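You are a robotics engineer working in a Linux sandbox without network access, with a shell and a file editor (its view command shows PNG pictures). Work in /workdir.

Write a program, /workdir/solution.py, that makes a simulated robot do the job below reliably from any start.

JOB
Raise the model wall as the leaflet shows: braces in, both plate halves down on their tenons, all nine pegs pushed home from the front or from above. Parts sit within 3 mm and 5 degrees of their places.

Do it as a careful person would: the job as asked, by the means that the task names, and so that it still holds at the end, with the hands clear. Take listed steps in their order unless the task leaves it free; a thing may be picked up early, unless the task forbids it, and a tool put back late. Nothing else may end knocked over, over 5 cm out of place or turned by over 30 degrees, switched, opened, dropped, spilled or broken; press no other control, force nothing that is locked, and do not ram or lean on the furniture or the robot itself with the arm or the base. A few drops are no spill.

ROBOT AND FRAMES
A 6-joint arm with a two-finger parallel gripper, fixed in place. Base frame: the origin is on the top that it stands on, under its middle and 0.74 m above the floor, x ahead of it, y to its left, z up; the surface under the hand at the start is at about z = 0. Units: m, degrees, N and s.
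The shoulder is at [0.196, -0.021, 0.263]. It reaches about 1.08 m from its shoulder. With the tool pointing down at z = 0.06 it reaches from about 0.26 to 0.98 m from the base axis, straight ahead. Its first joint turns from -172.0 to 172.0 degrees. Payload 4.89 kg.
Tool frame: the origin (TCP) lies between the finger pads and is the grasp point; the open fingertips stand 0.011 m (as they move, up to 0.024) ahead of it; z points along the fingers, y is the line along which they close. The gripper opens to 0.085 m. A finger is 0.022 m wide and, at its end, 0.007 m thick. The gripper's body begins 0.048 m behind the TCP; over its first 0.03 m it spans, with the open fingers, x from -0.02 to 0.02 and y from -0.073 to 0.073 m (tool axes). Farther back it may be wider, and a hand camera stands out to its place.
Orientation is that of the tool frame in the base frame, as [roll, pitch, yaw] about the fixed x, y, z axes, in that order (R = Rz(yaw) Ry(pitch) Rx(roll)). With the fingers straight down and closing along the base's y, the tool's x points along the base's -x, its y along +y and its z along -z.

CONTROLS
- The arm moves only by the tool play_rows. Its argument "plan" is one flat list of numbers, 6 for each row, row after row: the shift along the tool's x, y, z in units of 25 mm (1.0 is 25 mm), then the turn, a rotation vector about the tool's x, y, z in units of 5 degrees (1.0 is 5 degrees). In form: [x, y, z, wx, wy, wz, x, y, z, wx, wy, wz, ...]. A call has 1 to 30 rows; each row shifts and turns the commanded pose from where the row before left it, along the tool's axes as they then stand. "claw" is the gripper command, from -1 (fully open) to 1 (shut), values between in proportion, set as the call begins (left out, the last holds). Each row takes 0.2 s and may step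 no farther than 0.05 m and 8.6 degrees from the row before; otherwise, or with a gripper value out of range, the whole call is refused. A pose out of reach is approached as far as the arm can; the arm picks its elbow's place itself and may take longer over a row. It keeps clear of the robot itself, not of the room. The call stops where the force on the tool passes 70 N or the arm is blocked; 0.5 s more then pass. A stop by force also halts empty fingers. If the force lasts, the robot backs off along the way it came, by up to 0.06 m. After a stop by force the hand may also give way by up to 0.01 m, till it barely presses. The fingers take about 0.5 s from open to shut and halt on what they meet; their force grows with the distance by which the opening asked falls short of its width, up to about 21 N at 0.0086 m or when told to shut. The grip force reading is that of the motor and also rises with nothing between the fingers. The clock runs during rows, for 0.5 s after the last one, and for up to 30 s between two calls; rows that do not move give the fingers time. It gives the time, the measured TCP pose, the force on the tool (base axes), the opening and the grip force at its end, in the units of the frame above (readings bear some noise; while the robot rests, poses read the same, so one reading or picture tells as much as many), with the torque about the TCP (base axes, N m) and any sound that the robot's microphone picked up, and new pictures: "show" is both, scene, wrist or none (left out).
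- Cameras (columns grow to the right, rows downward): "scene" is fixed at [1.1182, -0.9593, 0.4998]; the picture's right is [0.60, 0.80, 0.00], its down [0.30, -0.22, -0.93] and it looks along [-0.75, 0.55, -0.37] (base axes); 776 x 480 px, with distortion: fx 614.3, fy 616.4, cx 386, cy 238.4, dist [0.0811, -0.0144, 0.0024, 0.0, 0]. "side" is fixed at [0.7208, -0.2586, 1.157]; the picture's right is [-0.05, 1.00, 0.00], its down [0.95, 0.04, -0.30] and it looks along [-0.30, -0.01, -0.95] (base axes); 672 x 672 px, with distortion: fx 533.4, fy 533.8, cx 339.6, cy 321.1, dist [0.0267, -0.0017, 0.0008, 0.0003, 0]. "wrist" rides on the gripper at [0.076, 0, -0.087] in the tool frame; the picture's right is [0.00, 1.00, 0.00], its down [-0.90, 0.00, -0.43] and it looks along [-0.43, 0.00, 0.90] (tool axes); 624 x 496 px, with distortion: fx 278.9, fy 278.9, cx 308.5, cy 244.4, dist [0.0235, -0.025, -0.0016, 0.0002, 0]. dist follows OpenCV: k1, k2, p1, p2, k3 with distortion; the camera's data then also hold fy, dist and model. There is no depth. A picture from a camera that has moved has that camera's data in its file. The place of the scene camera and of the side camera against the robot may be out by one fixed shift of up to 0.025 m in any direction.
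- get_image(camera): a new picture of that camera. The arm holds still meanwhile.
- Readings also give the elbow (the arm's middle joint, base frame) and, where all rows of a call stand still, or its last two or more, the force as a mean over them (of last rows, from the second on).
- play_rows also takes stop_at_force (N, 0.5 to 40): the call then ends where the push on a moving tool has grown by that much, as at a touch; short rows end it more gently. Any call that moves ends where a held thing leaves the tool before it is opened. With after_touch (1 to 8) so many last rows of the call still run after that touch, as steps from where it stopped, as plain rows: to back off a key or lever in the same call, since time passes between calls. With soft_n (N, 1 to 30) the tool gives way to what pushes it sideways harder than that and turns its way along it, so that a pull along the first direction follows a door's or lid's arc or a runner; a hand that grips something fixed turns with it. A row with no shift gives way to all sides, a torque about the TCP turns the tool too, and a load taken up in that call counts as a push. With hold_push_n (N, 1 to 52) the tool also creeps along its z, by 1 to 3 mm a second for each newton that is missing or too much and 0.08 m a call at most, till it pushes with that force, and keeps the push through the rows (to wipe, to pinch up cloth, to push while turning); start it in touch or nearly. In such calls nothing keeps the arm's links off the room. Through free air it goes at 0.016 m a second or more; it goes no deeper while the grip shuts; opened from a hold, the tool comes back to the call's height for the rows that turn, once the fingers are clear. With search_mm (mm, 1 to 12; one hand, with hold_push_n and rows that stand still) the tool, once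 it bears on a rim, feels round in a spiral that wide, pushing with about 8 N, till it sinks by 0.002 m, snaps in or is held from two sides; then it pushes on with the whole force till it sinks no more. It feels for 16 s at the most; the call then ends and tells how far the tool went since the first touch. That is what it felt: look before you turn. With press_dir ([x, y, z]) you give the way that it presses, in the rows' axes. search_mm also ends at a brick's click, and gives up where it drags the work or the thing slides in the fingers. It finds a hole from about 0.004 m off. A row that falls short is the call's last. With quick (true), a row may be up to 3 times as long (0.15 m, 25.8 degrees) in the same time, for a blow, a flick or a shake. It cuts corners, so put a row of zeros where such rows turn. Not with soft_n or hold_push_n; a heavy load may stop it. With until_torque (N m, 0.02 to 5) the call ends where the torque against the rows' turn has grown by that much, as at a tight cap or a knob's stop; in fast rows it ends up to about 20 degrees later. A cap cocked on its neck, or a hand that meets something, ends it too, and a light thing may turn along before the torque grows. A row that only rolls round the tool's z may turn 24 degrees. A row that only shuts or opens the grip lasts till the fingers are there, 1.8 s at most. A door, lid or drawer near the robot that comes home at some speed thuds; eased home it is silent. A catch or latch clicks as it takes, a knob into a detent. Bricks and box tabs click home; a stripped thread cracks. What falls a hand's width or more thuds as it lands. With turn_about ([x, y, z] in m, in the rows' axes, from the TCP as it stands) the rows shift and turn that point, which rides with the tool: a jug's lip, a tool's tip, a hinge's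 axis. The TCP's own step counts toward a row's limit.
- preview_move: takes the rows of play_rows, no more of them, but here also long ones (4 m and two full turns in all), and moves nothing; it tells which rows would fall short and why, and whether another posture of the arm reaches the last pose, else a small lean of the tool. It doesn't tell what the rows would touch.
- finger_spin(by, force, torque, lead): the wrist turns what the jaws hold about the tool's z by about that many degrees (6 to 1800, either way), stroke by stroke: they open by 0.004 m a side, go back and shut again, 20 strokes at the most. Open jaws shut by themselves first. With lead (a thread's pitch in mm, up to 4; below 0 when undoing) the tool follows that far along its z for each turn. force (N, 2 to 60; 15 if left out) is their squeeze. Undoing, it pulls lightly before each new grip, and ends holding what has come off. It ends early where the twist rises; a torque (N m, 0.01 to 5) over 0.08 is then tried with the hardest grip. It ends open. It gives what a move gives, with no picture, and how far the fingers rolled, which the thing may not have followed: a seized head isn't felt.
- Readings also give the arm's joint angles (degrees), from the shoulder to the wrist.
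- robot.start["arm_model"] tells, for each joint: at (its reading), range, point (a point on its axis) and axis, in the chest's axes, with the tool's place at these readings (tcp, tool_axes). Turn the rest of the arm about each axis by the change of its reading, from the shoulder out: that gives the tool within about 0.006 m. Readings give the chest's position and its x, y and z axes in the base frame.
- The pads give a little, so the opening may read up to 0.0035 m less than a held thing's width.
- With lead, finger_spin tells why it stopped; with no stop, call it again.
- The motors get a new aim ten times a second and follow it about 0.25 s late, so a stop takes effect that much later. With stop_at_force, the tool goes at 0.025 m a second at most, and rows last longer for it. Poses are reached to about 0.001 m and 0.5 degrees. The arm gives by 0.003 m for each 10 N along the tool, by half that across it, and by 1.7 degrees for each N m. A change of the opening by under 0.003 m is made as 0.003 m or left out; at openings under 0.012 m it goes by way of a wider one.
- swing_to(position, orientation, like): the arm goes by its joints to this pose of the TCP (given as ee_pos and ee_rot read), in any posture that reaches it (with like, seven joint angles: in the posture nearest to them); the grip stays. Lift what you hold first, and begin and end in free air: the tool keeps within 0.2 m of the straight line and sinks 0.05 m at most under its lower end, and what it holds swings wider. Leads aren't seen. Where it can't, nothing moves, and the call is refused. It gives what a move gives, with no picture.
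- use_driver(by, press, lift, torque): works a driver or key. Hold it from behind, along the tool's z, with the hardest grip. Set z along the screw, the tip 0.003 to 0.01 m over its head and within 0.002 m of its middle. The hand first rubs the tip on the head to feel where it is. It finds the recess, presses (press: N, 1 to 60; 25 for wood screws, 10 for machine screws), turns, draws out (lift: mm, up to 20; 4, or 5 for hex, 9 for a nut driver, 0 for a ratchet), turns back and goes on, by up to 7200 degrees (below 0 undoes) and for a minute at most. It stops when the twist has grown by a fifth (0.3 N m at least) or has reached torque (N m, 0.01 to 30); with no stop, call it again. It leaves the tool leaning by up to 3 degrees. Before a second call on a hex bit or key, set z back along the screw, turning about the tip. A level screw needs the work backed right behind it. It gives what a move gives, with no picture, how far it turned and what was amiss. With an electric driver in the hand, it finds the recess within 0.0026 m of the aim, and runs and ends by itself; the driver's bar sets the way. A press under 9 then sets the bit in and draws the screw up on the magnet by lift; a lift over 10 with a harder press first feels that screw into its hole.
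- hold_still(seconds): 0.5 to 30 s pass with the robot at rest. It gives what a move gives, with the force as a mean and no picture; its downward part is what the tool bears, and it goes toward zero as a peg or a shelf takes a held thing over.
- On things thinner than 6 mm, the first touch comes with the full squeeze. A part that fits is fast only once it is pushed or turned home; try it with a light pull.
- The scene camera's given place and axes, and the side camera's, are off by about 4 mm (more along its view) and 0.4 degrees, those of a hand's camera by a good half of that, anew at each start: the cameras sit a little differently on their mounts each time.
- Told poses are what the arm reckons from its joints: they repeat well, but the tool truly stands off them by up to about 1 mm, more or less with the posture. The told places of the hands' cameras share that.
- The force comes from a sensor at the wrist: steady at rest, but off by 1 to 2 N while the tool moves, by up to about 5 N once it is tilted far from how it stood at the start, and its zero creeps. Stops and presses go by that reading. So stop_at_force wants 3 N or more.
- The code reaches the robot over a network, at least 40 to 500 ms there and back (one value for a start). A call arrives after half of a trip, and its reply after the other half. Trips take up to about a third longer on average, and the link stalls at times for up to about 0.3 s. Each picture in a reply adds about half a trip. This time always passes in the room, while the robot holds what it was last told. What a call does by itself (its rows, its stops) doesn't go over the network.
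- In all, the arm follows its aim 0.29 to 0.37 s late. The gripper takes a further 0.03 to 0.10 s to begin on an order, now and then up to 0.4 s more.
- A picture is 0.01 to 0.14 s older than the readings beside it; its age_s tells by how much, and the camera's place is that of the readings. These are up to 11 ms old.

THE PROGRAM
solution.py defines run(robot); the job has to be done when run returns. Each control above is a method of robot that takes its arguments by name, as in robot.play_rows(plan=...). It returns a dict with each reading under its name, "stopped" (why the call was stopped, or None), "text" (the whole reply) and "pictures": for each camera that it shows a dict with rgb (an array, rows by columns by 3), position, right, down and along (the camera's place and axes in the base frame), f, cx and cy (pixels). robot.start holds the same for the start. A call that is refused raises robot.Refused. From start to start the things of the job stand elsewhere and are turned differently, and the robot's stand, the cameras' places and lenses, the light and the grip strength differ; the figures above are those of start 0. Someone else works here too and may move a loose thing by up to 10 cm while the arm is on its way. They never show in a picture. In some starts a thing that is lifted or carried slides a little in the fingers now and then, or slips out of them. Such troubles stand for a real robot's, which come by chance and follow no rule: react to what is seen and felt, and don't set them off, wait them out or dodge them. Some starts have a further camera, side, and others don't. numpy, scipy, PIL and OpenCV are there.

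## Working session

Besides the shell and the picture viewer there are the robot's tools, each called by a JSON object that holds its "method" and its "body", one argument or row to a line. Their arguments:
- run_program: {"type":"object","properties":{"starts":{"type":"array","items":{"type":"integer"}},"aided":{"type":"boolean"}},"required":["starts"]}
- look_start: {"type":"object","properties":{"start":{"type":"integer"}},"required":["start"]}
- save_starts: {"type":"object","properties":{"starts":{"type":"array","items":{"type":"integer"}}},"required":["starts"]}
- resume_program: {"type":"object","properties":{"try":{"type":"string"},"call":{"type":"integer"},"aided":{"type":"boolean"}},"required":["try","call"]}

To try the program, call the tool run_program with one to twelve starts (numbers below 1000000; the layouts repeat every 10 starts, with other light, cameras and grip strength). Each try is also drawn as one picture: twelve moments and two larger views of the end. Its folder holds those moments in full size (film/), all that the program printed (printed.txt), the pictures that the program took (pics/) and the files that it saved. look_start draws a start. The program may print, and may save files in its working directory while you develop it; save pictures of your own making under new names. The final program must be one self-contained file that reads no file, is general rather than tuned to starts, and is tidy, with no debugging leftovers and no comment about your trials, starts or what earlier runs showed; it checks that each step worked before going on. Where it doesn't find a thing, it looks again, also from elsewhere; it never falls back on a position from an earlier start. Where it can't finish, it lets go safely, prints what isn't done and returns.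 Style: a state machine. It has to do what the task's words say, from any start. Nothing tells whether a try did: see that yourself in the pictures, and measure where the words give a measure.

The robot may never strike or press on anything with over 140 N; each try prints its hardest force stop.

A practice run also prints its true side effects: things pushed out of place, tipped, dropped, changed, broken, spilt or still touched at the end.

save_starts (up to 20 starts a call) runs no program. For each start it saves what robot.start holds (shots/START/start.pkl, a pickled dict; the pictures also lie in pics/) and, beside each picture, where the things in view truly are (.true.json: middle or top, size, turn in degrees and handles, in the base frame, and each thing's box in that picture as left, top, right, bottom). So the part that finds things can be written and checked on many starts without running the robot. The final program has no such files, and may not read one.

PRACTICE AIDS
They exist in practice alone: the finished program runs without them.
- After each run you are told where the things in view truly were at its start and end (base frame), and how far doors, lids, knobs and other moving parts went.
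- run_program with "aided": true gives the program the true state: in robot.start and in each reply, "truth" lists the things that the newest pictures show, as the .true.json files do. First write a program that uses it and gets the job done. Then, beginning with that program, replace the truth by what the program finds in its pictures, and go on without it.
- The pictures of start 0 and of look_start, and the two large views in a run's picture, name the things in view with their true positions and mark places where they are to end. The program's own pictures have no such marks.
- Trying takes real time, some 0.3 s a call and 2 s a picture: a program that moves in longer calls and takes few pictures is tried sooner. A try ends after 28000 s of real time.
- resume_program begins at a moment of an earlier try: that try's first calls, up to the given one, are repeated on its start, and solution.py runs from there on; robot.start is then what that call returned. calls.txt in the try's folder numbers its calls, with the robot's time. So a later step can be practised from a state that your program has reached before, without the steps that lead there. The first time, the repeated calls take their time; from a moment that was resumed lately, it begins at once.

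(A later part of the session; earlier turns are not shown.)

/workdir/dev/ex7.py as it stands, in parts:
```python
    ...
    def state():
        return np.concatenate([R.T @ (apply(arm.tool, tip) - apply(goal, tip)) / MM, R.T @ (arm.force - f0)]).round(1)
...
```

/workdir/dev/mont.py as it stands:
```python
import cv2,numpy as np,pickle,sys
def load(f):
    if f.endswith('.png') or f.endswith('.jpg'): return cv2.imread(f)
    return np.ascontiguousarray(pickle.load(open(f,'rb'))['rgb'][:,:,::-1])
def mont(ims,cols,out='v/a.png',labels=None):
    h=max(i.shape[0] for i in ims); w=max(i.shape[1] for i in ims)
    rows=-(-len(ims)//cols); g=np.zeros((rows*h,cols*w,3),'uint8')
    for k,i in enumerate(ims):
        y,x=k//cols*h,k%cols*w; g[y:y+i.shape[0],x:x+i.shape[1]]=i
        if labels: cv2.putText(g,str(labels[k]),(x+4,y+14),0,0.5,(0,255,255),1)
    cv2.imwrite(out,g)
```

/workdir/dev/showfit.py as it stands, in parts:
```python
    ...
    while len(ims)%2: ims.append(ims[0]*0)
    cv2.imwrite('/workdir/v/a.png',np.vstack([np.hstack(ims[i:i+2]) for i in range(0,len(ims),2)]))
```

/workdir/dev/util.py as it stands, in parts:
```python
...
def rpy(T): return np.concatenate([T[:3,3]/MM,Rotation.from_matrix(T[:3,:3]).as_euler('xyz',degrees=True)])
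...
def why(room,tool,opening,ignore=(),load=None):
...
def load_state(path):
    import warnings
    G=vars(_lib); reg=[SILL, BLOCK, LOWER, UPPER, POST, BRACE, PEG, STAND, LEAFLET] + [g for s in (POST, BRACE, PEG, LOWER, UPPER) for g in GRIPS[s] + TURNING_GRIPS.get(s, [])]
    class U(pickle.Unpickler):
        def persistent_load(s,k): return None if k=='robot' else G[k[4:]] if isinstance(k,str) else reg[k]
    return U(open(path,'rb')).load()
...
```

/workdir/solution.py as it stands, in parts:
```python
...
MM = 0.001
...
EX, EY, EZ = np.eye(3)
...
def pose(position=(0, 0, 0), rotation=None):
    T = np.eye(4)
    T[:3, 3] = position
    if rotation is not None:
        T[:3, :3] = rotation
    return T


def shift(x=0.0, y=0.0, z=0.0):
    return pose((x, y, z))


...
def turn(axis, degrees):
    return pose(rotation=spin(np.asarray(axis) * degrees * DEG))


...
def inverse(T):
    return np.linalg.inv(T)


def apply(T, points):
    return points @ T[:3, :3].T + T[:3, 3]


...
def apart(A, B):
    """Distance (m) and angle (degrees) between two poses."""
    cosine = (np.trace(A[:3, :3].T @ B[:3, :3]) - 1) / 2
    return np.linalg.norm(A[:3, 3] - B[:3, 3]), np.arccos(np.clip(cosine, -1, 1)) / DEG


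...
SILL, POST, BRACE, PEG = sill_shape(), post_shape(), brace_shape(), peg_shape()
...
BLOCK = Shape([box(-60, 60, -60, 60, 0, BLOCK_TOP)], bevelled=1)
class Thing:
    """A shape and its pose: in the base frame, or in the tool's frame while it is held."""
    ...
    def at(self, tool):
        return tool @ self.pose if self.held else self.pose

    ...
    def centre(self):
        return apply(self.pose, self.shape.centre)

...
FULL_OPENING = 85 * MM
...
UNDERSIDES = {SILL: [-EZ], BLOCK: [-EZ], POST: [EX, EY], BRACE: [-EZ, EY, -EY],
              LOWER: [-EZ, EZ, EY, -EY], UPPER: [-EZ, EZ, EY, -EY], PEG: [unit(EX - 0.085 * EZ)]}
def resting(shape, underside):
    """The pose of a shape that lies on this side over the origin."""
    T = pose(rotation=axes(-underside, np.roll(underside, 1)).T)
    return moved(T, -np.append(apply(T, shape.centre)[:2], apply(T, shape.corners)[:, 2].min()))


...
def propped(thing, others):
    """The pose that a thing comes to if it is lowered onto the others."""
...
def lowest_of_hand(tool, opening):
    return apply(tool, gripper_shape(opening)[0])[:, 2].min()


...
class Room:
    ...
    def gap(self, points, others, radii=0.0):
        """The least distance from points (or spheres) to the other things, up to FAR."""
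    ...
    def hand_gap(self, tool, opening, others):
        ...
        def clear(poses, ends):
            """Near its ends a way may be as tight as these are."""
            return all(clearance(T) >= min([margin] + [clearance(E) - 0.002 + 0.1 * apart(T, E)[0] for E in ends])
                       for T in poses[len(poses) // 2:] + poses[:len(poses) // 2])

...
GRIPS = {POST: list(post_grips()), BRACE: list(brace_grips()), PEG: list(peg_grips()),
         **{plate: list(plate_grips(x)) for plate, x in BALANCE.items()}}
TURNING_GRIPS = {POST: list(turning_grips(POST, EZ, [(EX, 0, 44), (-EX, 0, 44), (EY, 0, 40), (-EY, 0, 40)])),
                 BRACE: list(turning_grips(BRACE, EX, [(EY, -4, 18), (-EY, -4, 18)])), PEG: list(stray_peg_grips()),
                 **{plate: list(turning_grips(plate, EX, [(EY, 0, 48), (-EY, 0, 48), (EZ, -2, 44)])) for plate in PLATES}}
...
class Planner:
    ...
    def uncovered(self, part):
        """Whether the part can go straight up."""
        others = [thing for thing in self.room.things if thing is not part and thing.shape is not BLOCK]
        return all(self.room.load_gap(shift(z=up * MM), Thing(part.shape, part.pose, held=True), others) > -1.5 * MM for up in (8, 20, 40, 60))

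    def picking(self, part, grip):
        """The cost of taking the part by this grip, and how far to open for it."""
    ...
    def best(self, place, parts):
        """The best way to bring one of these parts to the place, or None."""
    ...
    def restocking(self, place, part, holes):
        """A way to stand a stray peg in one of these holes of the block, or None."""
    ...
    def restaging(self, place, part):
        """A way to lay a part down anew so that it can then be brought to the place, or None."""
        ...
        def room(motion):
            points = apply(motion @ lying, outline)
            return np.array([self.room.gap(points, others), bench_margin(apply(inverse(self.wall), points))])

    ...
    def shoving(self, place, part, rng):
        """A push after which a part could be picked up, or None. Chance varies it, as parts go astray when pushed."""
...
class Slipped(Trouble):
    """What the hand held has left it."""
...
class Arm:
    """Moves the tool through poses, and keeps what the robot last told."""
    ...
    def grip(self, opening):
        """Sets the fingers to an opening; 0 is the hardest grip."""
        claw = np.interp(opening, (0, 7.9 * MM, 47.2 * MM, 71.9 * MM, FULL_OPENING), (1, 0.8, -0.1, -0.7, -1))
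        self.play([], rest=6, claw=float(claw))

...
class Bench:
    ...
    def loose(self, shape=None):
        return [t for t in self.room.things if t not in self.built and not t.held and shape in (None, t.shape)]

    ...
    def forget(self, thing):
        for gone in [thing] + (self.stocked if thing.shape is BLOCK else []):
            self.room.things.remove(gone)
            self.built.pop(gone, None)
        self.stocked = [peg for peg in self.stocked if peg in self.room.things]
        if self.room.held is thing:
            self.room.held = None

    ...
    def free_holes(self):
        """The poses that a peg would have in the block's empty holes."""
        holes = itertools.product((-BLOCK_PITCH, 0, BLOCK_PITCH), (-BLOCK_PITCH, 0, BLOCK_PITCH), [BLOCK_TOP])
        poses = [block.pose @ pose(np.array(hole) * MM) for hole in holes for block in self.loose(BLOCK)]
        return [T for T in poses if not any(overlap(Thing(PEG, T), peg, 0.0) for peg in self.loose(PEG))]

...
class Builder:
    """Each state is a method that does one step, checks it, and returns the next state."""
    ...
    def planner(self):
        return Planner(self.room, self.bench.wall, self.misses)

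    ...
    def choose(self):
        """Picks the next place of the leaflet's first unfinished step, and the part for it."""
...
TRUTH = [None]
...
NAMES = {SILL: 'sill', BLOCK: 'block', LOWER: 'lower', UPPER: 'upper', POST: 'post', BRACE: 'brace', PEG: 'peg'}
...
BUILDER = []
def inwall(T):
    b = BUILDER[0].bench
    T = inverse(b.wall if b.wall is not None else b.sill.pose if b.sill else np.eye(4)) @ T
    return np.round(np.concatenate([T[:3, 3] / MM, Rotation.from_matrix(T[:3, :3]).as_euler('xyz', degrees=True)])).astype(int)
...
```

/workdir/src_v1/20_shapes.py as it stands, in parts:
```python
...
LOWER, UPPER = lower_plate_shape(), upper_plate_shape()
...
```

```bash
cd /workdir && cat > dev/drops.py <<'EOF'

# ---- dev: forced drops, to exercise the recovery
DROP_P = {POST: 0.15, BRACE: 0.17, LOWER: 0.3, UPPER: 0.3, PEG: 0.3}
DROP = dict(left=None, rng=None, count=collections.Counter())
_play = Arm.play
def _dplay(self, poses, rest=0, **options):
    poses = list(poses)
    if DROP['left'] is not None and BUILDER[0].room.held and poses:
        gone = np.cumsum([apart(A, B)[0] for A, B in zip([self.aim] + poses, poses)])
        if gone[-1] > DROP['left']:
            k = int(np.searchsorted(gone, DROP['left'])) + 1
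            DROP['left'] = None
            _play(self, poses[:k])
            part = BUILDER[0].room.held
            print('    DROP', NAMES[part.shape], 'at', inwall(part.at(self.tool)))
            claw = np.interp(self.opening + 25 * MM, (0, 7.9 * MM, 47.2 * MM, 71.9 * MM, FULL_OPENING), (1, 0.8, -0.1, -0.7, -1))
            try: _play(self, poses[k:k + 1], rest=4, claw=float(claw))
            except Slipped: pass
            try: self.grip(0)
            except Slipped: pass
            raise Slipped('dropped on purpose')
        DROP['left'] -= gone[-1]
    return _play(self, poses, rest, **options)
Arm.play = _dplay
_tstep0 = Builder.step
def _dstep(self, state):
    if DROP['rng'] is None: DROP['rng'] = np.random.default_rng(int(self.arm.robot.start['pictures']['wrist']['rgb'].astype(int).sum()))
    if state.__name__ == 'lift' and self.job.berth is None:
        shape = self.room.held.shape
        if DROP['rng'].uniform() < DROP_P[shape] and DROP['count'][shape] < (3 if shape is PEG else 1):
            DROP['left'] = DROP['rng'].uniform(0.02, 0.32); DROP['count'][shape] += 1
    elif state.__name__ != 'carry': DROP['left'] = None
    r = _tstep0(self, state)
    if state.__name__ == 'search' and TRUTH[0] and self.bench.wall is not None:
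        W = inverse(self.bench.wall)
        for t in TRUTH[0]:
            if 'centre' in t:
                c = apply(W, np.array(t['centre'], float))
                near = min([np.linalg.norm(apply(W, o.centre) - c) for o in self.room.things])
                if near > 0.008: print('    truth unmatched', t['name'], np.round(c / MM), t.get('yaw'), 'nearest %.0f' % (near / MM))
    return r
Builder.step = _dstep
_print = print
def print(*a, **k):
    if str(a[0]).startswith(('Setback', '##   [')): a = (' ' + a[0],) + a[1:]
    _print(*a, **k)
EOF
cat > dev/tr.sh <<'EOF'
#!/bin/bash
# dev/tr.sh RUN FROM COUNT: condensed trace from the first line that matches FROM
awk -v pat="$2" 'f||$0~pat{f=1;print}' /workdir/runs/$1/trace.txt | grep -vE "^    fit|lacking|^(lift|carry|present|release|check|approach|recover|back_out|insert) |width|^ ##" | head -${3:-40} | cut -c1-170
EOF
cat > dev/views.py <<'EOF'
from util import *
# python3 dev/views.py RUN n n n ...
run=sys.argv[1]; ims=[]
for n in sys.argv[2:]:
    d=pickle.load(open(f'/workdir/runs/{run}/view{int(n):03d}.pkl','rb')); im=np.ascontiguousarray(d['picture']['rgb'][:400,62:562,::-1])
    cv2.putText(im,n,(5,20),0,0.7,(0,255,255),2); ims.append(im)
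while len(ims)%3: ims.append(ims[0]*0)
cv2.imwrite('/workdir/v/a.png',np.vstack([np.hstack(ims[i:i+3]) for i in range(0,len(ims),3)]))
EOF
cat > dev/t54.py <<'EOF'
from util import *
for f in sys.argv[1:]:
    b=load_state(f); b.misses.clear(); W=b.bench.wall; t0=time.time(); s=b.choose(); j=b.job
    print(f,s.__name__,j and (np.round(rpy(inverse(W)@j.part.pose)),round(j.cost,1),j.berth is not None and np.round(rpy(inverse(W)@j.berth))),'%.0fs'%(time.time()-t0))
    if j: T=inverse(W)@j.part.pose@j.grip.taking; print('   z',np.round(T[:3,2],2),'y',np.round(T[:3,1],2),j.grip.width,j.opening)
EOF
cat > dev/t55.py <<'EOF'
from util import *
b=load_state(sys.argv[1]); bench=b.bench; room=b.room; W=bench.wall; b.misses.clear()
print('wall',np.round(rpy(W)),[p.name for p in b.places if p.home])
shape={'post':POST,'peg':PEG,'brace':BRACE}[sys.argv[2]]
for part in bench.loose(shape):
  if part in bench.stocked: continue
  print(np.round(rpy(inverse(W)@part.pose)),np.round(apply(inverse(W),part.centre)*1e3),'low',part.lowest, b.planner.uncovered(part))
  R=[]
  for g in GRIPS[shape]+TURNING_GRIPS[shape]:
    tool=part.pose@g.taking
    if tool[2,2]<-0.4 and lowest_of_hand(tool,g.width)>part.lowest+.5*MM and (shape is not PEG or abs(tool[2,1])<.3):
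        w=why(room,tool,g.width+5.5*MM,[part])
        if w!='no ik': R.append((w[1],np.round(inverse(W)[:3,:3]@tool[:3,2],2),np.round(inverse(W)[:3,:3]@tool[:3,1],2),round(g.width,4),w[0],[(float(a),b) for a,b in w[2]],round(room.hand_gap(tool,g.width+5.5*MM,[part])*1e3,1),b.planner.picking(part,g)[0]))
  for r in sorted(R,key=lambda r:-r[0])[:int(sys.argv[3])]: print(*r)
EOF
cat > dev/t44.py <<'EOF'
from util import *
b=load_state(sys.argv[1]); bench=b.bench; room=b.room; W=bench.wall
b.misses.clear()
print([(p.name,p.home) for p in b.places if not p.home])
for t in bench.loose():
    print({BLOCK:'block',PEG:'peg'}.get(t.shape), np.round(rpy(inverse(W)@t.pose)), t in bench.stocked)
place=[p for p in b.places if not p.home][0]
pl=b.planner
def judge(part):
    out=[]
    for name,f in (('restock',lambda:pl.restocking(place,part,bench.free_holes())),('best',lambda:pl.best(place,[part])),('restage',lambda:pl.restaging(place,part)),('shove',lambda:pl.shoving(place,part,b.chance))):
        t0=time.time(); h=f(); out.append('%s %s %.0fs'%(name,h and round(h.cost,1),time.time()-t0))
        if h: break
    return ' | '.join(out)
for t in bench.loose(PEG):
    if t not in bench.stocked: print(np.round(rpy(inverse(W)@t.pose)),judge(t))
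if len(sys.argv)>2:
    for t in bench.loose(PEG):
        if t not in bench.stocked: bench.forget(t)
    rng=np.random.default_rng(int(sys.argv[2])); B=inverse(W)@bench.loose(BLOCK)[0].pose
    n=0
    while n<int(sys.argv[3]):
        x,y=(B[:2,3]+rng.uniform(-.16,.12,2)) if n%2 else (rng.uniform(-.25,.35),rng.uniform(-.15,.1))
        yaw=rng.uniform(0,360)
        peg=Thing(PEG,W@shift(x,y)@turn(EZ,yaw)@resting(PEG,UNDERSIDES[PEG][0]))
        low=[t for t in room.things if t.shape is SILL]
        if room.gap(apply(peg.pose,PEG.outline),[t for t in room.things if t.shape is BLOCK])<0: continue
        if room.gap(apply(peg.pose,PEG.outline),low)<0:
            peg.pose=propped(peg,low)
            if peg.centre[2]>0.025 or room.gap(apply(peg.pose,PEG.outline),room.things)<-0.002: continue
        room.things.append(peg); n+=1
        print(np.round(rpy(inverse(W)@pose(peg.centre))[:3]),round(yaw),judge(peg),flush=True)
        room.things.remove(peg)
EOF
chmod +x dev/*.sh; cat dev/mk.sh; grep -n "def load_state" -A6 dev/util.py | cut -c1-120; grep -n "def why" dev/util.py; dev/mk.sh "" && echo "REAL_CAP = 1100" >> solution.py; tail -2 solution.py | cut -c1-80
```

```text
#!/bin/bash
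# dev/mk.sh [state.pkl] [extra.py]: traced build
cd /workdir; ./build.sh dev/hooks.py dev/trace.py $2
[ -n "$1" ] && echo "RESUME = '/workdir/$1'" >> solution.py
python3 -c "import solution"
42:def load_state(path):
43-    import warnings
44-    G=vars(_lib); reg=[SILL, BLOCK, LOWER, UPPER, POST, BRACE, PEG, STAND, LEAFLET] + [g for s in (POST, BRACE, PEG, 
45-    class U(pickle.Unpickler):
46-        def persistent_load(s,k): return None if k=='robot' else G[k[4:]] if isinstance(k,str) else reg[k]
47-    return U(open(path,'rb')).load()
48-def residuals(thing,view,things,farthest=.35,least=4):
32:def why(room,tool,opening,ignore=(),load=None):
    print('## %d calls, %.0f s real, %.0f s cpu, %.0f s robot' % (CALLS[0], time
REAL_CAP = 1100
```

{"method": "run_program", "body": {
  "starts": [75],
  "aided": true
}}

```text
start 75: the program ran to its end; ended at 1090 s after 508 calls; force stops 0; side effects: wm peg7 is still touched; picture: runs/034_start75/film.png
truly, at the start (base frame, m): model post middle [0.609, 0.162, 0.02], turned 134.0 degrees; model post middle [0.546, 0.054, 0.02], turned 121.0 degrees; model post middle [0.456, 0.326, 0.02], turned 132.0 degrees; knee brace middle [0.437, 0.222, 0.009], turned -54.0 degrees; knee brace middle [0.323, 0.322, 0.009], turned 127.0 degrees; knee brace middle [0.313, 0.477, 0.009], turned 145.0 degrees; knee brace middle [0.143, 0.457, 0.009], turned 150.0 degrees; lower plate half middle [0.606, -0.138, 0.024], turned -134.0 degrees; upper plate half middle [0.699, -0.221, 0.024], turned 52.0 degrees; headed peg middle [0.083, 0.339, 0.037], turned 146.0 degrees; headed peg middle [0.06, 0.306, 0.037], turned 146.0 degrees; headed peg middle [0.038, 0.272, 0.037], turned 146.0 degrees;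 headed peg middle [0.05, 0.361, 0.037], turned 146.0 degrees; headed peg middle [0.027, 0.328, 0.037], turned 146.0 degrees; headed peg middle [0.005, 0.295, 0.037], turned 146.0 degrees; headed peg middle [0.016, 0.384, 0.037], turned 146.0 degrees
truly, at the end (base frame, m): model post middle [0.173, 0.279, 0.114], turned -45.0 degrees; model post middle [0.339, 0.113, 0.114], turned -45.0 degrees; model post middle [0.491, -0.039, 0.114], turned -45.0 degrees; knee brace middle [0.207, 0.246, 0.161], turned -45.0 degrees; knee brace middle [0.305, 0.146, 0.161], turned -45.0 degrees; knee brace middle [0.458, -0.005, 0.161], turned -45.0 degrees; knee brace middle [0.373, 0.079, 0.161], turned -45.0 degrees; lower plate half middle [0.408, 0.043, 0.212], turned 135.0 degrees; upper plate half middle [0.262, 0.189, 0.212], turned 134.0 degrees; headed peg middle [0.083, 0.339, 0.037], turned 146.0 degrees; headed peg middle [0.061, 0.306, 0.037], turned 146.0 degrees; headed peg middle [0.038, 0.273, 0.037], turned 146.0 degrees; headed peg middle [0.314, 0.136, 0.223], turned -135.0 degrees; headed peg middle [0.027, 0.328, 0.037], turned 146.0 degrees; headed peg middle [0.005, 0.295, 0.037], turned 146.0 degrees; headed peg middle [0.362, 0.088, 0.223], turned -135.0 degrees
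Setback in back_out: the middle post doesn't show where it belongs
##   [brace 3] call 308, 3 s and 22 mm into the state, tool [ 72 -16 158]
## cut off by the dev cap
## 508 calls, 1104 s real, 86 s cpu, 1090 s robot
```

```bash
cd /workdir && awk '/^choose \[the/{n++} {print}' runs/034_start75/trace.txt | grep -vE "^    fit (sill|block)" | sed -n 12,175p | cut -c1-210
```

```text
    fit peg v[7, 8, 9, 10] [ 0.5  0.6 -1.5 -0.   0.3  0.2] s0.79 n190 
    fit peg v[7, 8, 9, 10] [ 0.5  0.3 -1.5 -0.1  0.5 -0. ] s0.84 n219 
    fit peg v[7, 8, 9, 10] [ 0.4  0.4 -1.9 -0.2  0.4 -0.1] s0.86 n215 
    fit peg v[7, 8, 9, 10] [ 0.5  0.6 -1.6 -0.2  0.4  0.1] s0.82 n190 
    fit peg v[7, 8, 9, 10] [ 0.4  0.5 -1.5 -0.2  0.4  0.1] s0.90 n219 
    fit peg v[7, 8, 9, 10] [ 0.2  0.5 -1.7 -0.2  0.2 -0. ] s0.85 n215 
search [the left post] call 23 t 55
choose [the left post] call 23 t 55
    job the left post [  -1 -229   21  -72   89  -75] cost 0.7  6s
approach [the left post] call 23 t 55
    fit post v[11] [ 0.3  0.7 -0.1 -0.2 -0.1  0.2] s0.93 n288 
grasp [the left post] call 26 t 82
    width 43.9
lift [the left post] call 28 t 88
    fit post held v[12] [-0.2  0.3  0.3 -0.3 -0.1 -0.2] s0.80 n148 
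carry [the left post] call 30 t 92
    fit post held v[13] [-0.8  0.   1.5  0.2  0.7  0.2] s0.80 n156 
    fit wall v[13] [-1.2 -0.5  1.   0.  -0.2 -0. ] s0.82 n223 
present [the left post] call 32 t 104
    fit post held v[14] [ 0.  -0.  -0.   0.2  0.1  0.2] s0.86 n156 
    fit wall v[13, 14] [-1.7 -0.7  0.3 -0.2 -0.3  0.1] s0.80 n424 
insert [the left post] call 33 t 107
    feed 35.0 | 29.1:0,1,2 29.4:2,0,11
    fit post held v[15] [-0.3  0.  -0.4  0.1  0.7  0.2] s0.86 n119 
    lacking 0.1
release [the left post] call 48 t 128
    lacking 0.1
check [the left post] call 52 t 135
    fit wall v[16] [-0.3 -0.7  0.9  0.2  0.1  0. ] s0.74 n210 
    fit post v[16] [ 0.1 -0.6 -0.8 -0.5 -0.5 -0.1] s0.79 n226 [-0.1 -0.4 -0.5 -0.5 -0.5 -0.1]
    lacking -0.5
choose [the left post] call 52 t 135
    job the middle post [-256  -88   20  -80   90  -94] cost 1.7  1s
approach [the middle post] call 52 t 135
    fit post v[17] [ 0.3 -0.1 -0.3  0.1  0.1 -0.1] s0.94 n286 
grasp [the middle post] call 55 t 146
    width 43.9
lift [the middle post] call 57 t 153
    fit post held v[18] [-0.2  0.4  0.1 -0.2 -0.3 -0. ] s0.91 n150 
carry [the middle post] call 59 t 156
    fit post held v[19] [-0.6  0.   1.2 -0.   0.8 -0.1] s0.81 n150 
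    fit wall v[19] [-1.6 -0.7  1.  -0.1 -0.1 -0.1] s0.82 n249 
present [the middle post] call 62 t 174
    fit post held v[20] [0.  0.  0.1 0.1 0.1 0. ] s0.85 n150 
    fit wall v[19, 20] [-1.4 -0.8  0.7 -0.2 -0.4  0.1] s0.80 n475 
insert [the middle post] call 63 t 177
    feed 34.8 | 28.7:1,1,2 29.1:5,0,15
    fit post held v[21] [-0.5  0.1 -0.5 -0.1  0.5 -0. ] s0.82 n112 
    lacking 0.4
release [the middle post] call 82 t 204
    lacking 0.4
check [the middle post] call 86 t 211
    fit wall v[22] [-0.  -0.5  0.6 -0.1 -0.3  0. ] s0.79 n280 
    fit post v[22] [ 0.1 -0.4  0.3 -0.3 -0.7 -0.1] s0.72 n236 [-0.2 -0.3  0.9 -0.3 -0.7 -0.1]
    lacking 0.9
choose [the middle post] call 86 t 211
    job the right post [-226 -223   21  -90   90  -91] cost 0.2  0s
approach [the right post] call 86 t 211
    fit post v[23] [ 0.7  0.7  0.  -0.1 -0.1  0.1] s0.94 n288 
grasp [the right post] call 90 t 228
    width 43.9
lift [the right post] call 92 t 235
    fit post held v[24] [-0.1  0.3  0.3 -0.1 -0.1  0. ] s0.84 n148 
carry [the right post] call 94 t 239
    fit post held v[25] [-0.6 -0.   1.   0.3  0.6  0.3] s0.88 n156 
    fit wall v[25] [-1.2 -0.5  0.4 -0.3  0.1 -0.1] s0.89 n300 
present [the right post] call 97 t 254
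    fit post held v[26] [-0.1 -0.1  0.1  0.3  0.2  0.3] s0.93 n156 
    fit wall v[25, 26] [-1.3 -0.5  0.4 -0.3  0.1 -0.1] s0.81 n575 
insert [the right post] call 98 t 257
    feed 35.2 | 28.7:-1,2,5 28.7:-2,3,13
    fit post held v[27] [ 0.   0.   0.2 -0.2  0.4 -0.2] s0.85 n120 
    lacking 0.3
release [the right post] call 113 t 277
    lacking 0.3
check [the right post] call 117 t 285
    fit wall v[28] [-0.7 -0.2  0.7  0.1  0.1 -0.1] s0.80 n318 
    fit post v[28] [ 0.3 -0.2 -0.2 -0.3 -0.3  0. ] s0.79 n252 [ 0.2 -0.1  0.3 -0.3 -0.3  0. ]
    lacking 0.3
choose [the right post] call 117 t 285
    job brace 1 [ 274 -233    9    0    0   11] cost 0.6  0s
approach [brace 1] call 117 t 285
    fit brace v[29] [-0.3  1.7  0.3  0.1  0.1 -0.4] s0.92 n251 
grasp [brace 1] call 120 t 292
    width 21.1
lift [brace 1] call 122 t 298
    fit brace held v[30] [-0.3  0.5  0.  -0.2 -0.5  0. ] s0.83 n187 
carry [brace 1] call 124 t 302
    fit brace held v[31] [-0.1 -0.1  0.   0.1 -0.2  0.1] s0.74 n188 
    fit brace held v[31] [-0.1 -0.1 -0.   0.1 -0.2  0.1] s0.75 n188 
    fit brace held v[31] [-0.1 -0.1 -0.   0.2 -0.1  0.1] s0.74 n188 
    fit wall v[31] [-0.   0.6  1.4  0.2  0.2  0.1] s0.77 n546 
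    fit post v[31] [ 0.1 -0.5  0.2 -0.3 -0.  -0.3] s0.81 n193 [ 0.1 -0.4  0.2 -0.3  0.  -0.3]
present [brace 1] call 127 t 312
    fit brace held v[32] [ 0.1 -0.   0.1 -0.4 -0.1  0. ] s0.74 n188 
    fit brace held v[32] [ 0.1 -0.   0.1 -0.4 -0.1  0. ] s0.75 n189 
    fit brace held v[32] [-0.  -0.   0.2 -0.5 -0.1  0. ] s0.73 n187 
    fit wall v[31, 32] [ 0.1  0.3  1.5 -0.1  0.2  0.2] s0.82 n864 
    fit post v[31, 32] [ 0.2 -0.2 -0.1 -0.  -0.  -0.3] s0.83 n348 [ 0.2 -0.2 -0.1  0.   0.  -0.3]
insert [brace 1] call 128 t 316
    feed 28.2 | 7.6:1,1,2 8.3:7,0,3
    fit brace held v[33] [-0.4 -0.1  0.4 -0.  -0.2 -0.1] s0.77 n140 
    lacking 14.6
back_out [brace 1] call 136 t 328
    fit brace held v[34] [ 0.3  0.  -0.3 -0.1  0.1  0.1] s0.73 n188 
    fit brace held v[34] [ 0.4  0.  -0.4 -0.2  0.1  0.1] s0.74 n188 
    fit brace held v[34] [ 0.4  0.  -0.4 -0.2  0.2  0.1] s0.74 n187 
    fit wall v[31, 34] [-0.1  0.6  1.5  0.2  0.2  0.1] s0.76 n885 
    fit post v[31, 34] [ 0.1  0.   0.1 -0.  -0.  -0.2] s0.57 n472 [ 0.1  0.   0.1  0.   0.  -0.2]
    lacking 12.4
insert [brace 1] call 137 t 330
    feed 27.9 | 19.5:4,0,2 21.1:7,-1,4
    fit brace held v[35] [ 0.2 -0.  -0.2 -0.2  0.  -0. ] s0.91 n87 
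    lacking 1.0
release [brace 1] call 150 t 349
    lacking 1.0
check [brace 1] call 154 t 357
    fit wall v[36] [ 0.1  0.2  1.4 -0.   0.2  0.2] s0.81 n507 
    fit post v[36] [-0.2 -0.3  0.1 -0.2  0.1  0. ] s0.82 n201 [-0.2 -0.2  0.1 -0.2  0.1  0. ]
    fit brace v[36] [1.8 0.6 0.6 0.2 1.3 0.4] s0.93 n169 [ 2.8  0.9 -0.4  0.2  1.3  0.4]
    lacking 2.2
choose [brace 1] call 154 t 357
    job brace 1 [-162    1  159  -90  -44    0] cost 0.5  0s
approach [brace 1] call 154 t 357
    fit brace v[37] [ 1.9 -1.  -2.3 -0.2 -0.4  3.5] s0.65 n192 [ 0.7  0.5 -2.8  0.   1.8  3.9]
grasp [brace 1] call 158 t 371
    width 21.1
back_out [brace 1] call 160 t 378
    fit brace held v[38] [ 0.   0.2 -0.2  0.   2.2 -0.1] s0.65 n189 
    fit brace held v[38] [ 0.1  0.2 -0.3 -0.1  2.2 -0.1] s0.67 n189 
    fit brace held v[38] [ 0.   0.2 -0.2 -0.1  2.3 -0.1] s0.69 n189 
    fit wall v[38] [-0.8  1.2 -0.   0.  -0.  -0.2] s0.77 n343 
    fit post v[38] [-0.5 -0.3 -0.  -0.4 -0.1 -0.2] s0.64 n106 [-0.6 -0.1  0.  -0.4 -0.1 -0.2]
    lacking 0.0
insert [brace 1] call 161 t 381
    feed 28.0 | 22.0:4,-2,1 24.7:5,-1,0 25.5:10,0,1
    fit brace held v[39] [ 0.1 -0.1  0.  -0.3 -0.6 -0.3] s0.66 n145 
    fit brace held v[39] [ 0.2 -0.2 -1.  -0.1 -1.8 -0.1] s0.59 n146 
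    fit brace held v[39] [ 0.2 -0.2 -1.  -0.1 -1.7 -0.1] s0.59 n146 
    lacking -2.7
release [brace 1] call 176 t 402
    lacking -2.7
check [brace 1] call 180 t 409
    fit wall v[40] [-0.5  0.7 -0.2 -0.1 -0.  -0.1] s0.82 n577 
    fit post v[40] [ 0.  -0.2  0.1  0.1  0.1 -0.3] s0.80 n273 [ 0.1 -0.2  0.1  0.1  0.1 -0.3]
    fit brace v[40] [-0.4 -0.6  0.7 -0.7  1.9  1.2] s0.67 n189 [ 0.7  0.5 -0.9 -0.7  1.9  1.2]
    lacking -0.4
choose [brace 1] call 180 t 409
    job brace 2 [381 -99  10   0   0  14] cost 1.0  0s
approach [brace 2] call 180 t 409
    fit brace v[41] [ 0.1  0.9 -0.6  0.   0.1  0.3] s0.89 n251 
grasp [brace 2] call 183 t 418
    width 21.1
lift [brace 2] call 185 t 424
    fit brace held v[42] [-0.2  0.4 -0.2  0.1 -0.4  0.1] s0.87 n199 
carry [brace 2] call 187 t 428
    fit brace held v[43] [-0.   0.2  0.4 -0.4 -0.4  0.3] s0.68 n198 
    fit brace held v[43] [ 0.   0.2  0.2 -0.4 -0.1  0.2] s0.71 n199 
    fit brace held v[43] [-0.2  0.4  0.4 -0.1 -0.  -0.2] s0.62 n195 
    fit wall v[43] [0.8 1.3 0.4 0.1 0.  0.2] s0.66 n729 
    fit post v[43] [ 0.3 -0.1 -0.   0.5 -0.5  0.4] s0.89 n189 [ 0.  -0.3  0.   0.5 -0.5  0.4]
present [brace 2] call 189 t 436
    fit brace held v[44] [ 0.  -0.  -0.3 -0.2  0.1 -0.1] s0.77 n199 
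    fit wall v[43, 44] [ 0.7  1.2  0.5  0.1 -0.   0.1] s0.68 n1238 
```

```bash
cd /workdir && awk '/^choose \[brace 2\]/{f=1} f{print}' runs/034_start75/trace.txt | sed -n 1,135p | cut -c1-200
```

```text
choose [brace 2] call 207 t 465
    job brace 3 [ 160 -130    9    0    0   -9] cost 2.1  0s
approach [brace 3] call 207 t 465
    fit brace v[47] [ 0.7  0.3 -0.2  0.2  0.2  0.3] s0.90 n251 
grasp [brace 3] call 211 t 478
    width 21.1
lift [brace 3] call 213 t 484
    fit brace held v[48] [-0.1  0.5 -0.2 -0.5 -0.  -0.2] s0.76 n198 
carry [brace 3] call 215 t 488
    fit brace held v[49] [ 0.2  0.1 -0.5  0.9  0.4  0. ] s0.85 n191 
    fit wall v[49] [0.2 1.4 1.2 0.1 0.1 0.1] s0.75 n705 
    fit post v[49] [ 0.2  0.   0.  -0.1 -0.1 -0.3] s0.68 n195 [ 0.2  0.   0.  -0.1 -0.1 -0.3]
present [brace 3] call 218 t 499
    fit brace held v[50] [-0.1  0.   0.2  0.2 -0.1  0.1] s0.75 n190 
    fit wall v[49, 50] [0.2 1.4 1.3 0.  0.1 0.1] s0.73 n1026 
    fit post v[49, 50] [-0.1  0.4  0.4  0.2  0.   0.2] s0.66 n332 [-0.1  0.3  0.4  0.2  0.   0.2]
insert [brace 3] call 219 t 502
    feed 27.4 | 22.1:2,0,0 23.8:5,0,1 25.7:7,-1,1
    fit brace held v[51] [-1.6 -0.1  0.3  0.3  0.9 -0.6] s0.81 n76 
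    lacking -2.5
release [brace 3] call 232 t 521
    lacking -2.5
check [brace 3] call 236 t 528
    fit wall v[52] [ 0.2  2.   0.9  0.1  0.  -0.1] s0.70 n795 
    fit post v[52] [-0.5 -0.3 -0.2  0.8  0.   0. ] s0.77 n207 [-0.4 -0.7 -0.2  0.8  0.   0. ]
    fit brace v[52] [ 1.1  0.   1.1 -1.7  1.7 -3.3] s0.84 n156 [ 1.3 -3.8 -0.5 -1.7  1.7 -3.3]
    lacking 1.0
choose [brace 3] call 236 t 528
    job brace 4 [   8 -150    9    0    0  171] cost 2.1  0s
approach [brace 4] call 236 t 528
    fit brace v[53] [ 0.1  0.2  0.1 -0.  -0.  -0.7] s0.79 n247 
grasp [brace 4] call 239 t 538
    width 21.1
lift [brace 4] call 241 t 544
    fit brace held v[54] [-0.2  0.6 -2.3  0.7 -0.2  0.2] s0.80 n187 
carry [brace 4] call 243 t 548
    fit brace held v[55] [ 0.6  0.1 -0.5  0.1  0.1  0.3] s0.66 n186 
    fit brace held v[55] [ 0.5  0.1 -0.4  0.1  0.1  0.2] s0.67 n186 
    fit brace held v[55] [ 0.5  0.1 -0.4 -0.   0.1  0.2] s0.67 n186 
    fit wall v[55] [ 0.4  1.3  0.6  0.3 -0.1  0.1] s0.74 n628 
    fit post v[55] [ 0.2 -0.1  0.1  0.4 -0.5  0.4] s0.85 n206 [ 0.  -0.3  0.1  0.4 -0.5  0.4]
present [brace 4] call 245 t 553
    fit brace held v[56] [-0.2  0.1  0.3  0.1 -0.3 -0.2] s0.74 n185 
    fit brace held v[56] [-0.2  0.1  0.2  0.1 -0.3 -0.2] s0.73 n185 
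    fit brace held v[56] [-0.2  0.1  0.2  0.1 -0.3 -0.2] s0.72 n185 
    fit wall v[55, 56] [ 0.5  1.4  0.5  0.1 -0.   0.2] s0.66 n1001 
    fit post v[55, 56] [ 0.5  0.3  0.1  0.4 -0.4  0. ] s0.84 n333 [ 0.3  0.2  0.1  0.4 -0.4  0. ]
insert [brace 4] call 246 t 557
    feed 27.4 | 23.2:-1,0,1 24.3:-4,1,2 25.9:-9,-1,6
    fit brace held v[57] [ 0.1 -0.1  0.  -0.2 -0.2  0.4] s0.70 n134 
    fit brace held v[57] [ 0.2 -0.2  0.2  0.1  0.2  0.5] s0.67 n134 
    fit brace held v[57] [ 0.1 -0.1  0.3 -0.3  0.1  0.4] s0.68 n134 
    lacking -3.7
release [brace 4] call 261 t 578
    lacking -3.7
check [brace 4] call 265 t 586
    fit wall v[58] [ 0.9  1.4  0.6  0.2 -0.1  0. ] s0.74 n711 
    fit post v[58] [ 0.5  0.4  0.1  0.3 -0.3  0.9] s0.89 n276 [ 0.3  0.3  0.1  0.3 -0.3  0.9]
    fit brace v[58] [-0.8 -0.1  0.2 -0.8 -1.1  0.6] s0.66 n191 [-1.5 -0.4 -0.7 -0.8 -1.1  0.6]
    lacking 0.8
choose [brace 4] call 265 t 586
    job the lower plate half [-368   87    1    1    0   91] cost 0.0  0s
sight_tenons [the lower plate half] call 265 t 586
    fit wall v[59, 60] [-0.   0.3 -0.6  0.1  0.   0. ] s0.61 n3053 
    fit post v[59, 60] [ 0.2 -0.2  0.2 -0.1 -0.1  0.2] s0.71 n709 [ 0.2 -0.2  0.2 -0.1 -0.1  0.2]
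    fit brace v[59, 60] [ 0.   1.2 -0.6  0.  -0.1 -1.8] s0.64 n495 [ 0.  -0.4 -0.5  0.  -0.1 -1.8]
    fit brace v[59, 60] [-0.1 -0.6  0.7  0.3 -0.3 -1.6] s0.73 n519 [-0.2  0.7  0.4  0.3 -0.3 -1.6]
    fit post v[59, 60] [ 0.5  0.3 -0.1  0.1 -0.1 -0.5] s0.83 n693 [ 0.4  0.2 -0.1  0.1 -0.1 -0.5]
approach [the lower plate half] call 269 t 593
    fit lower v[61] [ 1.4  0.3 -0.3  0.2  0.5  0. ] s0.96 n324 
grasp [the lower plate half] call 272 t 601
    width 43.9
lift [the lower plate half] call 274 t 607
    fit lower held v[62] [-0.3  0.6  0.7 -0.7  0.2 -0.2] s0.87 n162 
carry [the lower plate half] call 276 t 611
    fit lower held v[63] [-0.  -0.3  0.6  0.4  0.2  0.2] s0.80 n162 
    fit wall v[63] [-0.9  0.3 -0.8  0.  -0.1  0.1] s0.67 n743 
present [the lower plate half] call 278 t 619
    fit lower held v[64] [ 0.1  0.  -0.2  0.2  0.   0. ] s0.95 n163 
    fit wall v[63, 64] [-0.9  0.3 -0.8  0.  -0.1  0.1] s0.67 n743 
insert [the lower plate half] call 279 t 625
    feed 30.4 | 24.0:0,0,3 24.2:2,-1,10
    fit lower held v[65] [-0.1 -0.  -0.1  0.2  0.5  0.1] s0.96 n165 
    lacking 1.7
release [the lower plate half] call 292 t 643
    lacking 1.7
check [the lower plate half] call 296 t 650
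    fit wall v[67] [ 0.   1.2 -0.7 -0.3  0.2  0.2] s0.73 n845 
    fit lower v[67] [-0.1  0.3 -1.7  0.7 -0.2 -0.2] s0.83 n645 [-0.3  0.2  0.7  0.7 -0.2 -0.2]
    lacking 0.7
choose [the lower plate half] call 298 t 656
    job the upper plate half [-503   89    1   -2    0  -83] cost 0.2  0s
sight_tenons [the upper plate half] call 298 t 656
    fit wall v[68, 69] [-0.   0.3 -0.4 -0.   0.1 -0.1] s0.74 n2558 
    fit brace v[68, 69] [-0.4  2.1 -0.8  1.9  0.1  0.3] s0.69 n427 [-0.3  1.4 -1.1  1.9  0.1  0.3]
    fit brace v[68, 69] [ 0.4  0.1 -0.4  0.8 -0.3 -0.3] s0.70 n500 [ 0.3  0.  -0.6  0.8 -0.3 -0.3]
    fit post v[68, 69] [ 0.9 -0.2  0.  -0.1 -0.3  0.5] s0.74 n578 [ 0.7 -0.1  0.  -0.1 -0.3  0.5]
choose [the upper plate half] call 302 t 663
    job brace 3 [ 51  -2 156 -90 -43  -3] cost 1.1  0s
approach [brace 3] call 302 t 663
    fit brace v[70] [-0.3 -0.4  1.3  0.1  0.1  0.4] s0.88 n177 [ 0.   0.5  1.3  0.  -0.2  0.4]
grasp [brace 3] call 305 t 671
    width 21.1
back_out [brace 3] call 307 t 677
    fit brace held v[71] [-0.1  0.2  0.7 -0.4 -0.   0.1] s0.71 n185 
    fit brace held v[71] [-0.1  0.2  0.7 -0.4 -0.   0.1] s0.71 n185 
    fit brace held v[71] [-0.1  0.2  0.7 -0.4 -0.   0.1] s0.70 n185 
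    fit wall v[71] [-0.5  1.2 -0.2 -0.  -0.1 -0. ] s0.60 n469 
    fit post v[71] [-0.4 -0.3 -0.  -0.3  0.1  0.1] s0.36 n21 [-0.4 -0.1  0.  -0.3  0.1  0.1]
Setback in back_out: the middle post doesn't show where it belongs
##   [brace 3] call 308, 3 s and 22 mm into the state, tool [ 72 -16 158]
    lacking -0.1
recover [brace 3] call 308 t 680
   ! 310 "stopped in row 6: the force on the tool changed by as much as was asked; the commanded pose now lies on the row's line, as far along as the tool got" t: 684.2 | ee_pos: [0.3061, 0.1679, 0.16
set_down [brace 3] call 310 t 684
    feed 60.0 | 60.7:0,-1,0
inspect [brace 3] call 339 t 729
    fit wall v[73] [ 0.   1.1 -0.6 -0.1  0.3  0.1] s0.84 n638 
    fit lower v[73] [ 0.   0.1  0.4  0.6 -0.4 -0.4] s0.84 n645 [-0.2 -0.3  1.1  0.6 -0.4 -0.4]
    fit lower v[73] [ 0.1  0.3 -7.6  0.6 -0.3 -0.3] s0.84 n645 [-0.1 -0.1  1.   0.6 -0.3 -0.3]
    fit wall v[74] [-0.2  0.3  0.2  0.3  0.   0. ] s0.86 n1036 
    fit post v[74] [-0.4  0.1  0.1  0.3  0.2  0. ] s0.77 n382 [-0.3  0.   0.1  0.3  0.2  0. ]
    fit brace v[74] [ 0.2  0.7  0.1  1.9  0.5 -0.2] s0.82 n254 [ 0.7 -0.5  0.7  1.9  0.5 -0.2]
    fit brace v[74] [ 8.2  0.6  0.1  1.9  0.4 -0.3] s0.81 n252 [ 0.7 -0.4  0.7  1.9  0.4 -0.3]
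    lacking 0.3
search [brace 4] call 343 t 739
    find brace v[75] ['[ 200 -213    8    0    0 -179] s0.82'] others [51.3 49.8 42.4 40.3] 2s
    find brace v[76, 77] ['[ 200 -212    9    0    0 -179] s0.92'] others [39.6 37.8 34.8 34.7] 3s
choose [brace 4] call 349 t 752
    job brace 3 [ 200 -212    9    0    0 -179] cost 0.7  0s
approach [brace 3] call 349 t 752
    fit brace v[78] [-0.2 -0.2  0.2 -0.1 -0.1 -0.2] s0.90 n251 
grasp [brace 3] call 352 t 762
    width 21.1
lift [brace 3] call 354 t 769
```

```bash
cd /workdir && head -c 600 runs/034_start75/calls.txt; cat > solution.py <<'EOF'
def run(robot):
    print(robot.start["t"], robot.start["ee_pos"], robot.start["grip_width"])
EOF
```

```text
1 1.3 s play_rows
2 1.8 s preview_move
3 5.5 s play_rows
4 8.4 s preview_move
5 11.5 s play_rows
6 14.6 s preview_move
7 18.5 s play_rows
8 19.2 s preview_move
9 23.1 s play_rows
10 23.8 s preview_move
11 27.8 s play_rows
12 28.5 s preview_move
13 32.7 s play_rows
14 33.4 s preview_move
15 37.7 s play_rows
16 40.2 s preview_move
17 44.3 s play_rows
18 45.0 s preview_move
19 48.0 s play_rows
20 48.7 s preview_move
21 51.7 s play_rows
22 52.4 s preview_move
23 55.4 s play_rows
24 75.8 s play_rows
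25 76.4 s preview_move
26 81.6 s play_rows
27 85.5 s play_rows
28 87.9 s play_rows
29 91.5 s play_ro
```

{"method": "resume_program", "body": {
  "try": "033_start75",
  "call": 320
}}

```text
start 75: the program ran to its end; ended at 710 s after 0 calls; force stops 0; side effects: none; picture: runs/035_start75/film.png
truly, at the start (base frame, m): model post middle [0.609, 0.162, 0.02], turned 134.0 degrees; model post middle [0.546, 0.054, 0.02], turned 121.0 degrees; model post middle [0.456, 0.326, 0.02], turned 132.0 degrees; knee brace middle [0.437, 0.222, 0.009], turned -54.0 degrees; knee brace middle [0.323, 0.322, 0.009], turned 127.0 degrees; knee brace middle [0.313, 0.477, 0.009], turned 145.0 degrees; knee brace middle [0.143, 0.457, 0.009], turned 150.0 degrees; lower plate half middle [0.606, -0.138, 0.024], turned -134.0 degrees; upper plate half middle [0.699, -0.221, 0.024], turned 52.0 degrees; headed peg middle [0.083, 0.339, 0.037], turned 146.0 degrees; headed peg middle [0.06, 0.306, 0.037], turned 146.0 degrees; headed peg middle [0.038, 0.272, 0.037], turned 146.0 degrees; headed peg middle [0.05, 0.361, 0.037], turned 146.0 degrees; headed peg middle [0.027, 0.328, 0.037], turned 146.0 degrees; headed peg middle [0.005, 0.295, 0.037], turned 146.0 degrees; headed peg middle [0.016, 0.384, 0.037], turned 146.0 degrees
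truly, at the end (base frame, m): model post middle [0.606, 0.127, 0.022], turned -89.0 degrees; model post middle [0.34, 0.113, 0.114], turned -47.0 degrees; model post middle [0.173, 0.279, 0.114], turned -45.0 degrees; knee brace middle [0.207, 0.245, 0.161], turned -45.0 degrees; knee brace middle [0.308, 0.149, 0.161], turned -49.0 degrees; knee brace middle [0.556, 0.177, 0.02], turned -43.0 degrees; knee brace middle [0.372, 0.078, 0.161], turned -47.0 degrees; lower plate half middle [0.606, -0.138, 0.024], turned -134.0 degrees; upper plate half middle [0.699, -0.221, 0.024], turned 52.0 degrees; headed peg middle [0.083, 0.339, 0.037], turned 146.0 degrees; headed peg middle [0.06, 0.306, 0.037], turned 146.0 degrees; headed peg middle [0.038, 0.272, 0.037], turned 146.0 degrees; headed peg middle [0.05, 0.361, 0.037], turned 146.0 degrees; headed peg middle [0.027, 0.328, 0.037], turned 146.0 degrees; headed peg middle [0.005, 0.295, 0.037], turned 146.0 degrees; headed peg middle [0.016, 0.384, 0.037], turned 146.0 degrees
710.2 [0.3668, -0.0941, 0.1946] 0.0354
```

```bash
cd /workdir; ls runs/035_start75 runs/035_start75/film 2>/dev/null | head -30; sed -n 255,325p runs/035_start75/calls.txt | awk '{printf "%s:%s:%s ", $1,$2,substr($4,1,4)}' | fold -w 200
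```

```text
runs/035_start75:
calls.txt
film
film.png
printed.txt
solution.py

runs/035_start75/film:
00_0s.png
01_24s.png
02_76s.png
03_105s.png
04_134s.png
05_176s.png
06_241s.png
07_298s.png
08_375s.png
09_466s.png
10_608s.png
11_710s.png
255:564.4:play 256:565.9:play 257:567.5:prev 258:572.5:play 259:573.9:play 260:575.4:play 261:576.9:play 262:578.4:play 263:579.8:play 264:581.3:play 265:582.7:play 266:584.1:play 267:585.6:play 268:5
87.0:play 269:588.5:play 270:590.0:play 271:591.4:play 272:592.8:play 273:594.3:play 274:595.7:play 275:597.1:play 276:598.6:play 277:600.0:play 278:601.5:play 279:604.8:play 280:605.2:prev 281:607.7:
play 282:608.5:prev 283:611.4:play 284:614.4:prev 285:617.1:play 286:617.7:prev 287:620.0:play 288:623.7:prev 289:629.0:play 290:629.6:prev 291:632.7:play 292:633.3:prev 293:636.5:play 294:637.1:prev 
295:640.2:play 296:646.6:prev 297:650.4:play 298:651.1:prev 299:653.3:play 300:656.9:prev 301:659.1:play 302:662.2:prev 303:664.6:play 304:665.5:prev 305:667.7:play 306:671.2:prev 307:674.5:play 308:6
77.5:prev 309:680.6:play 310:681.2:prev 311:683.6:play 312:687.0:prev 313:689.6:play 314:692.9:prev 315:695.5:play 316:696.2:prev 317:698.5:play 318:702.1:prev 319:707.2:play 320:710.2:prev 
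```

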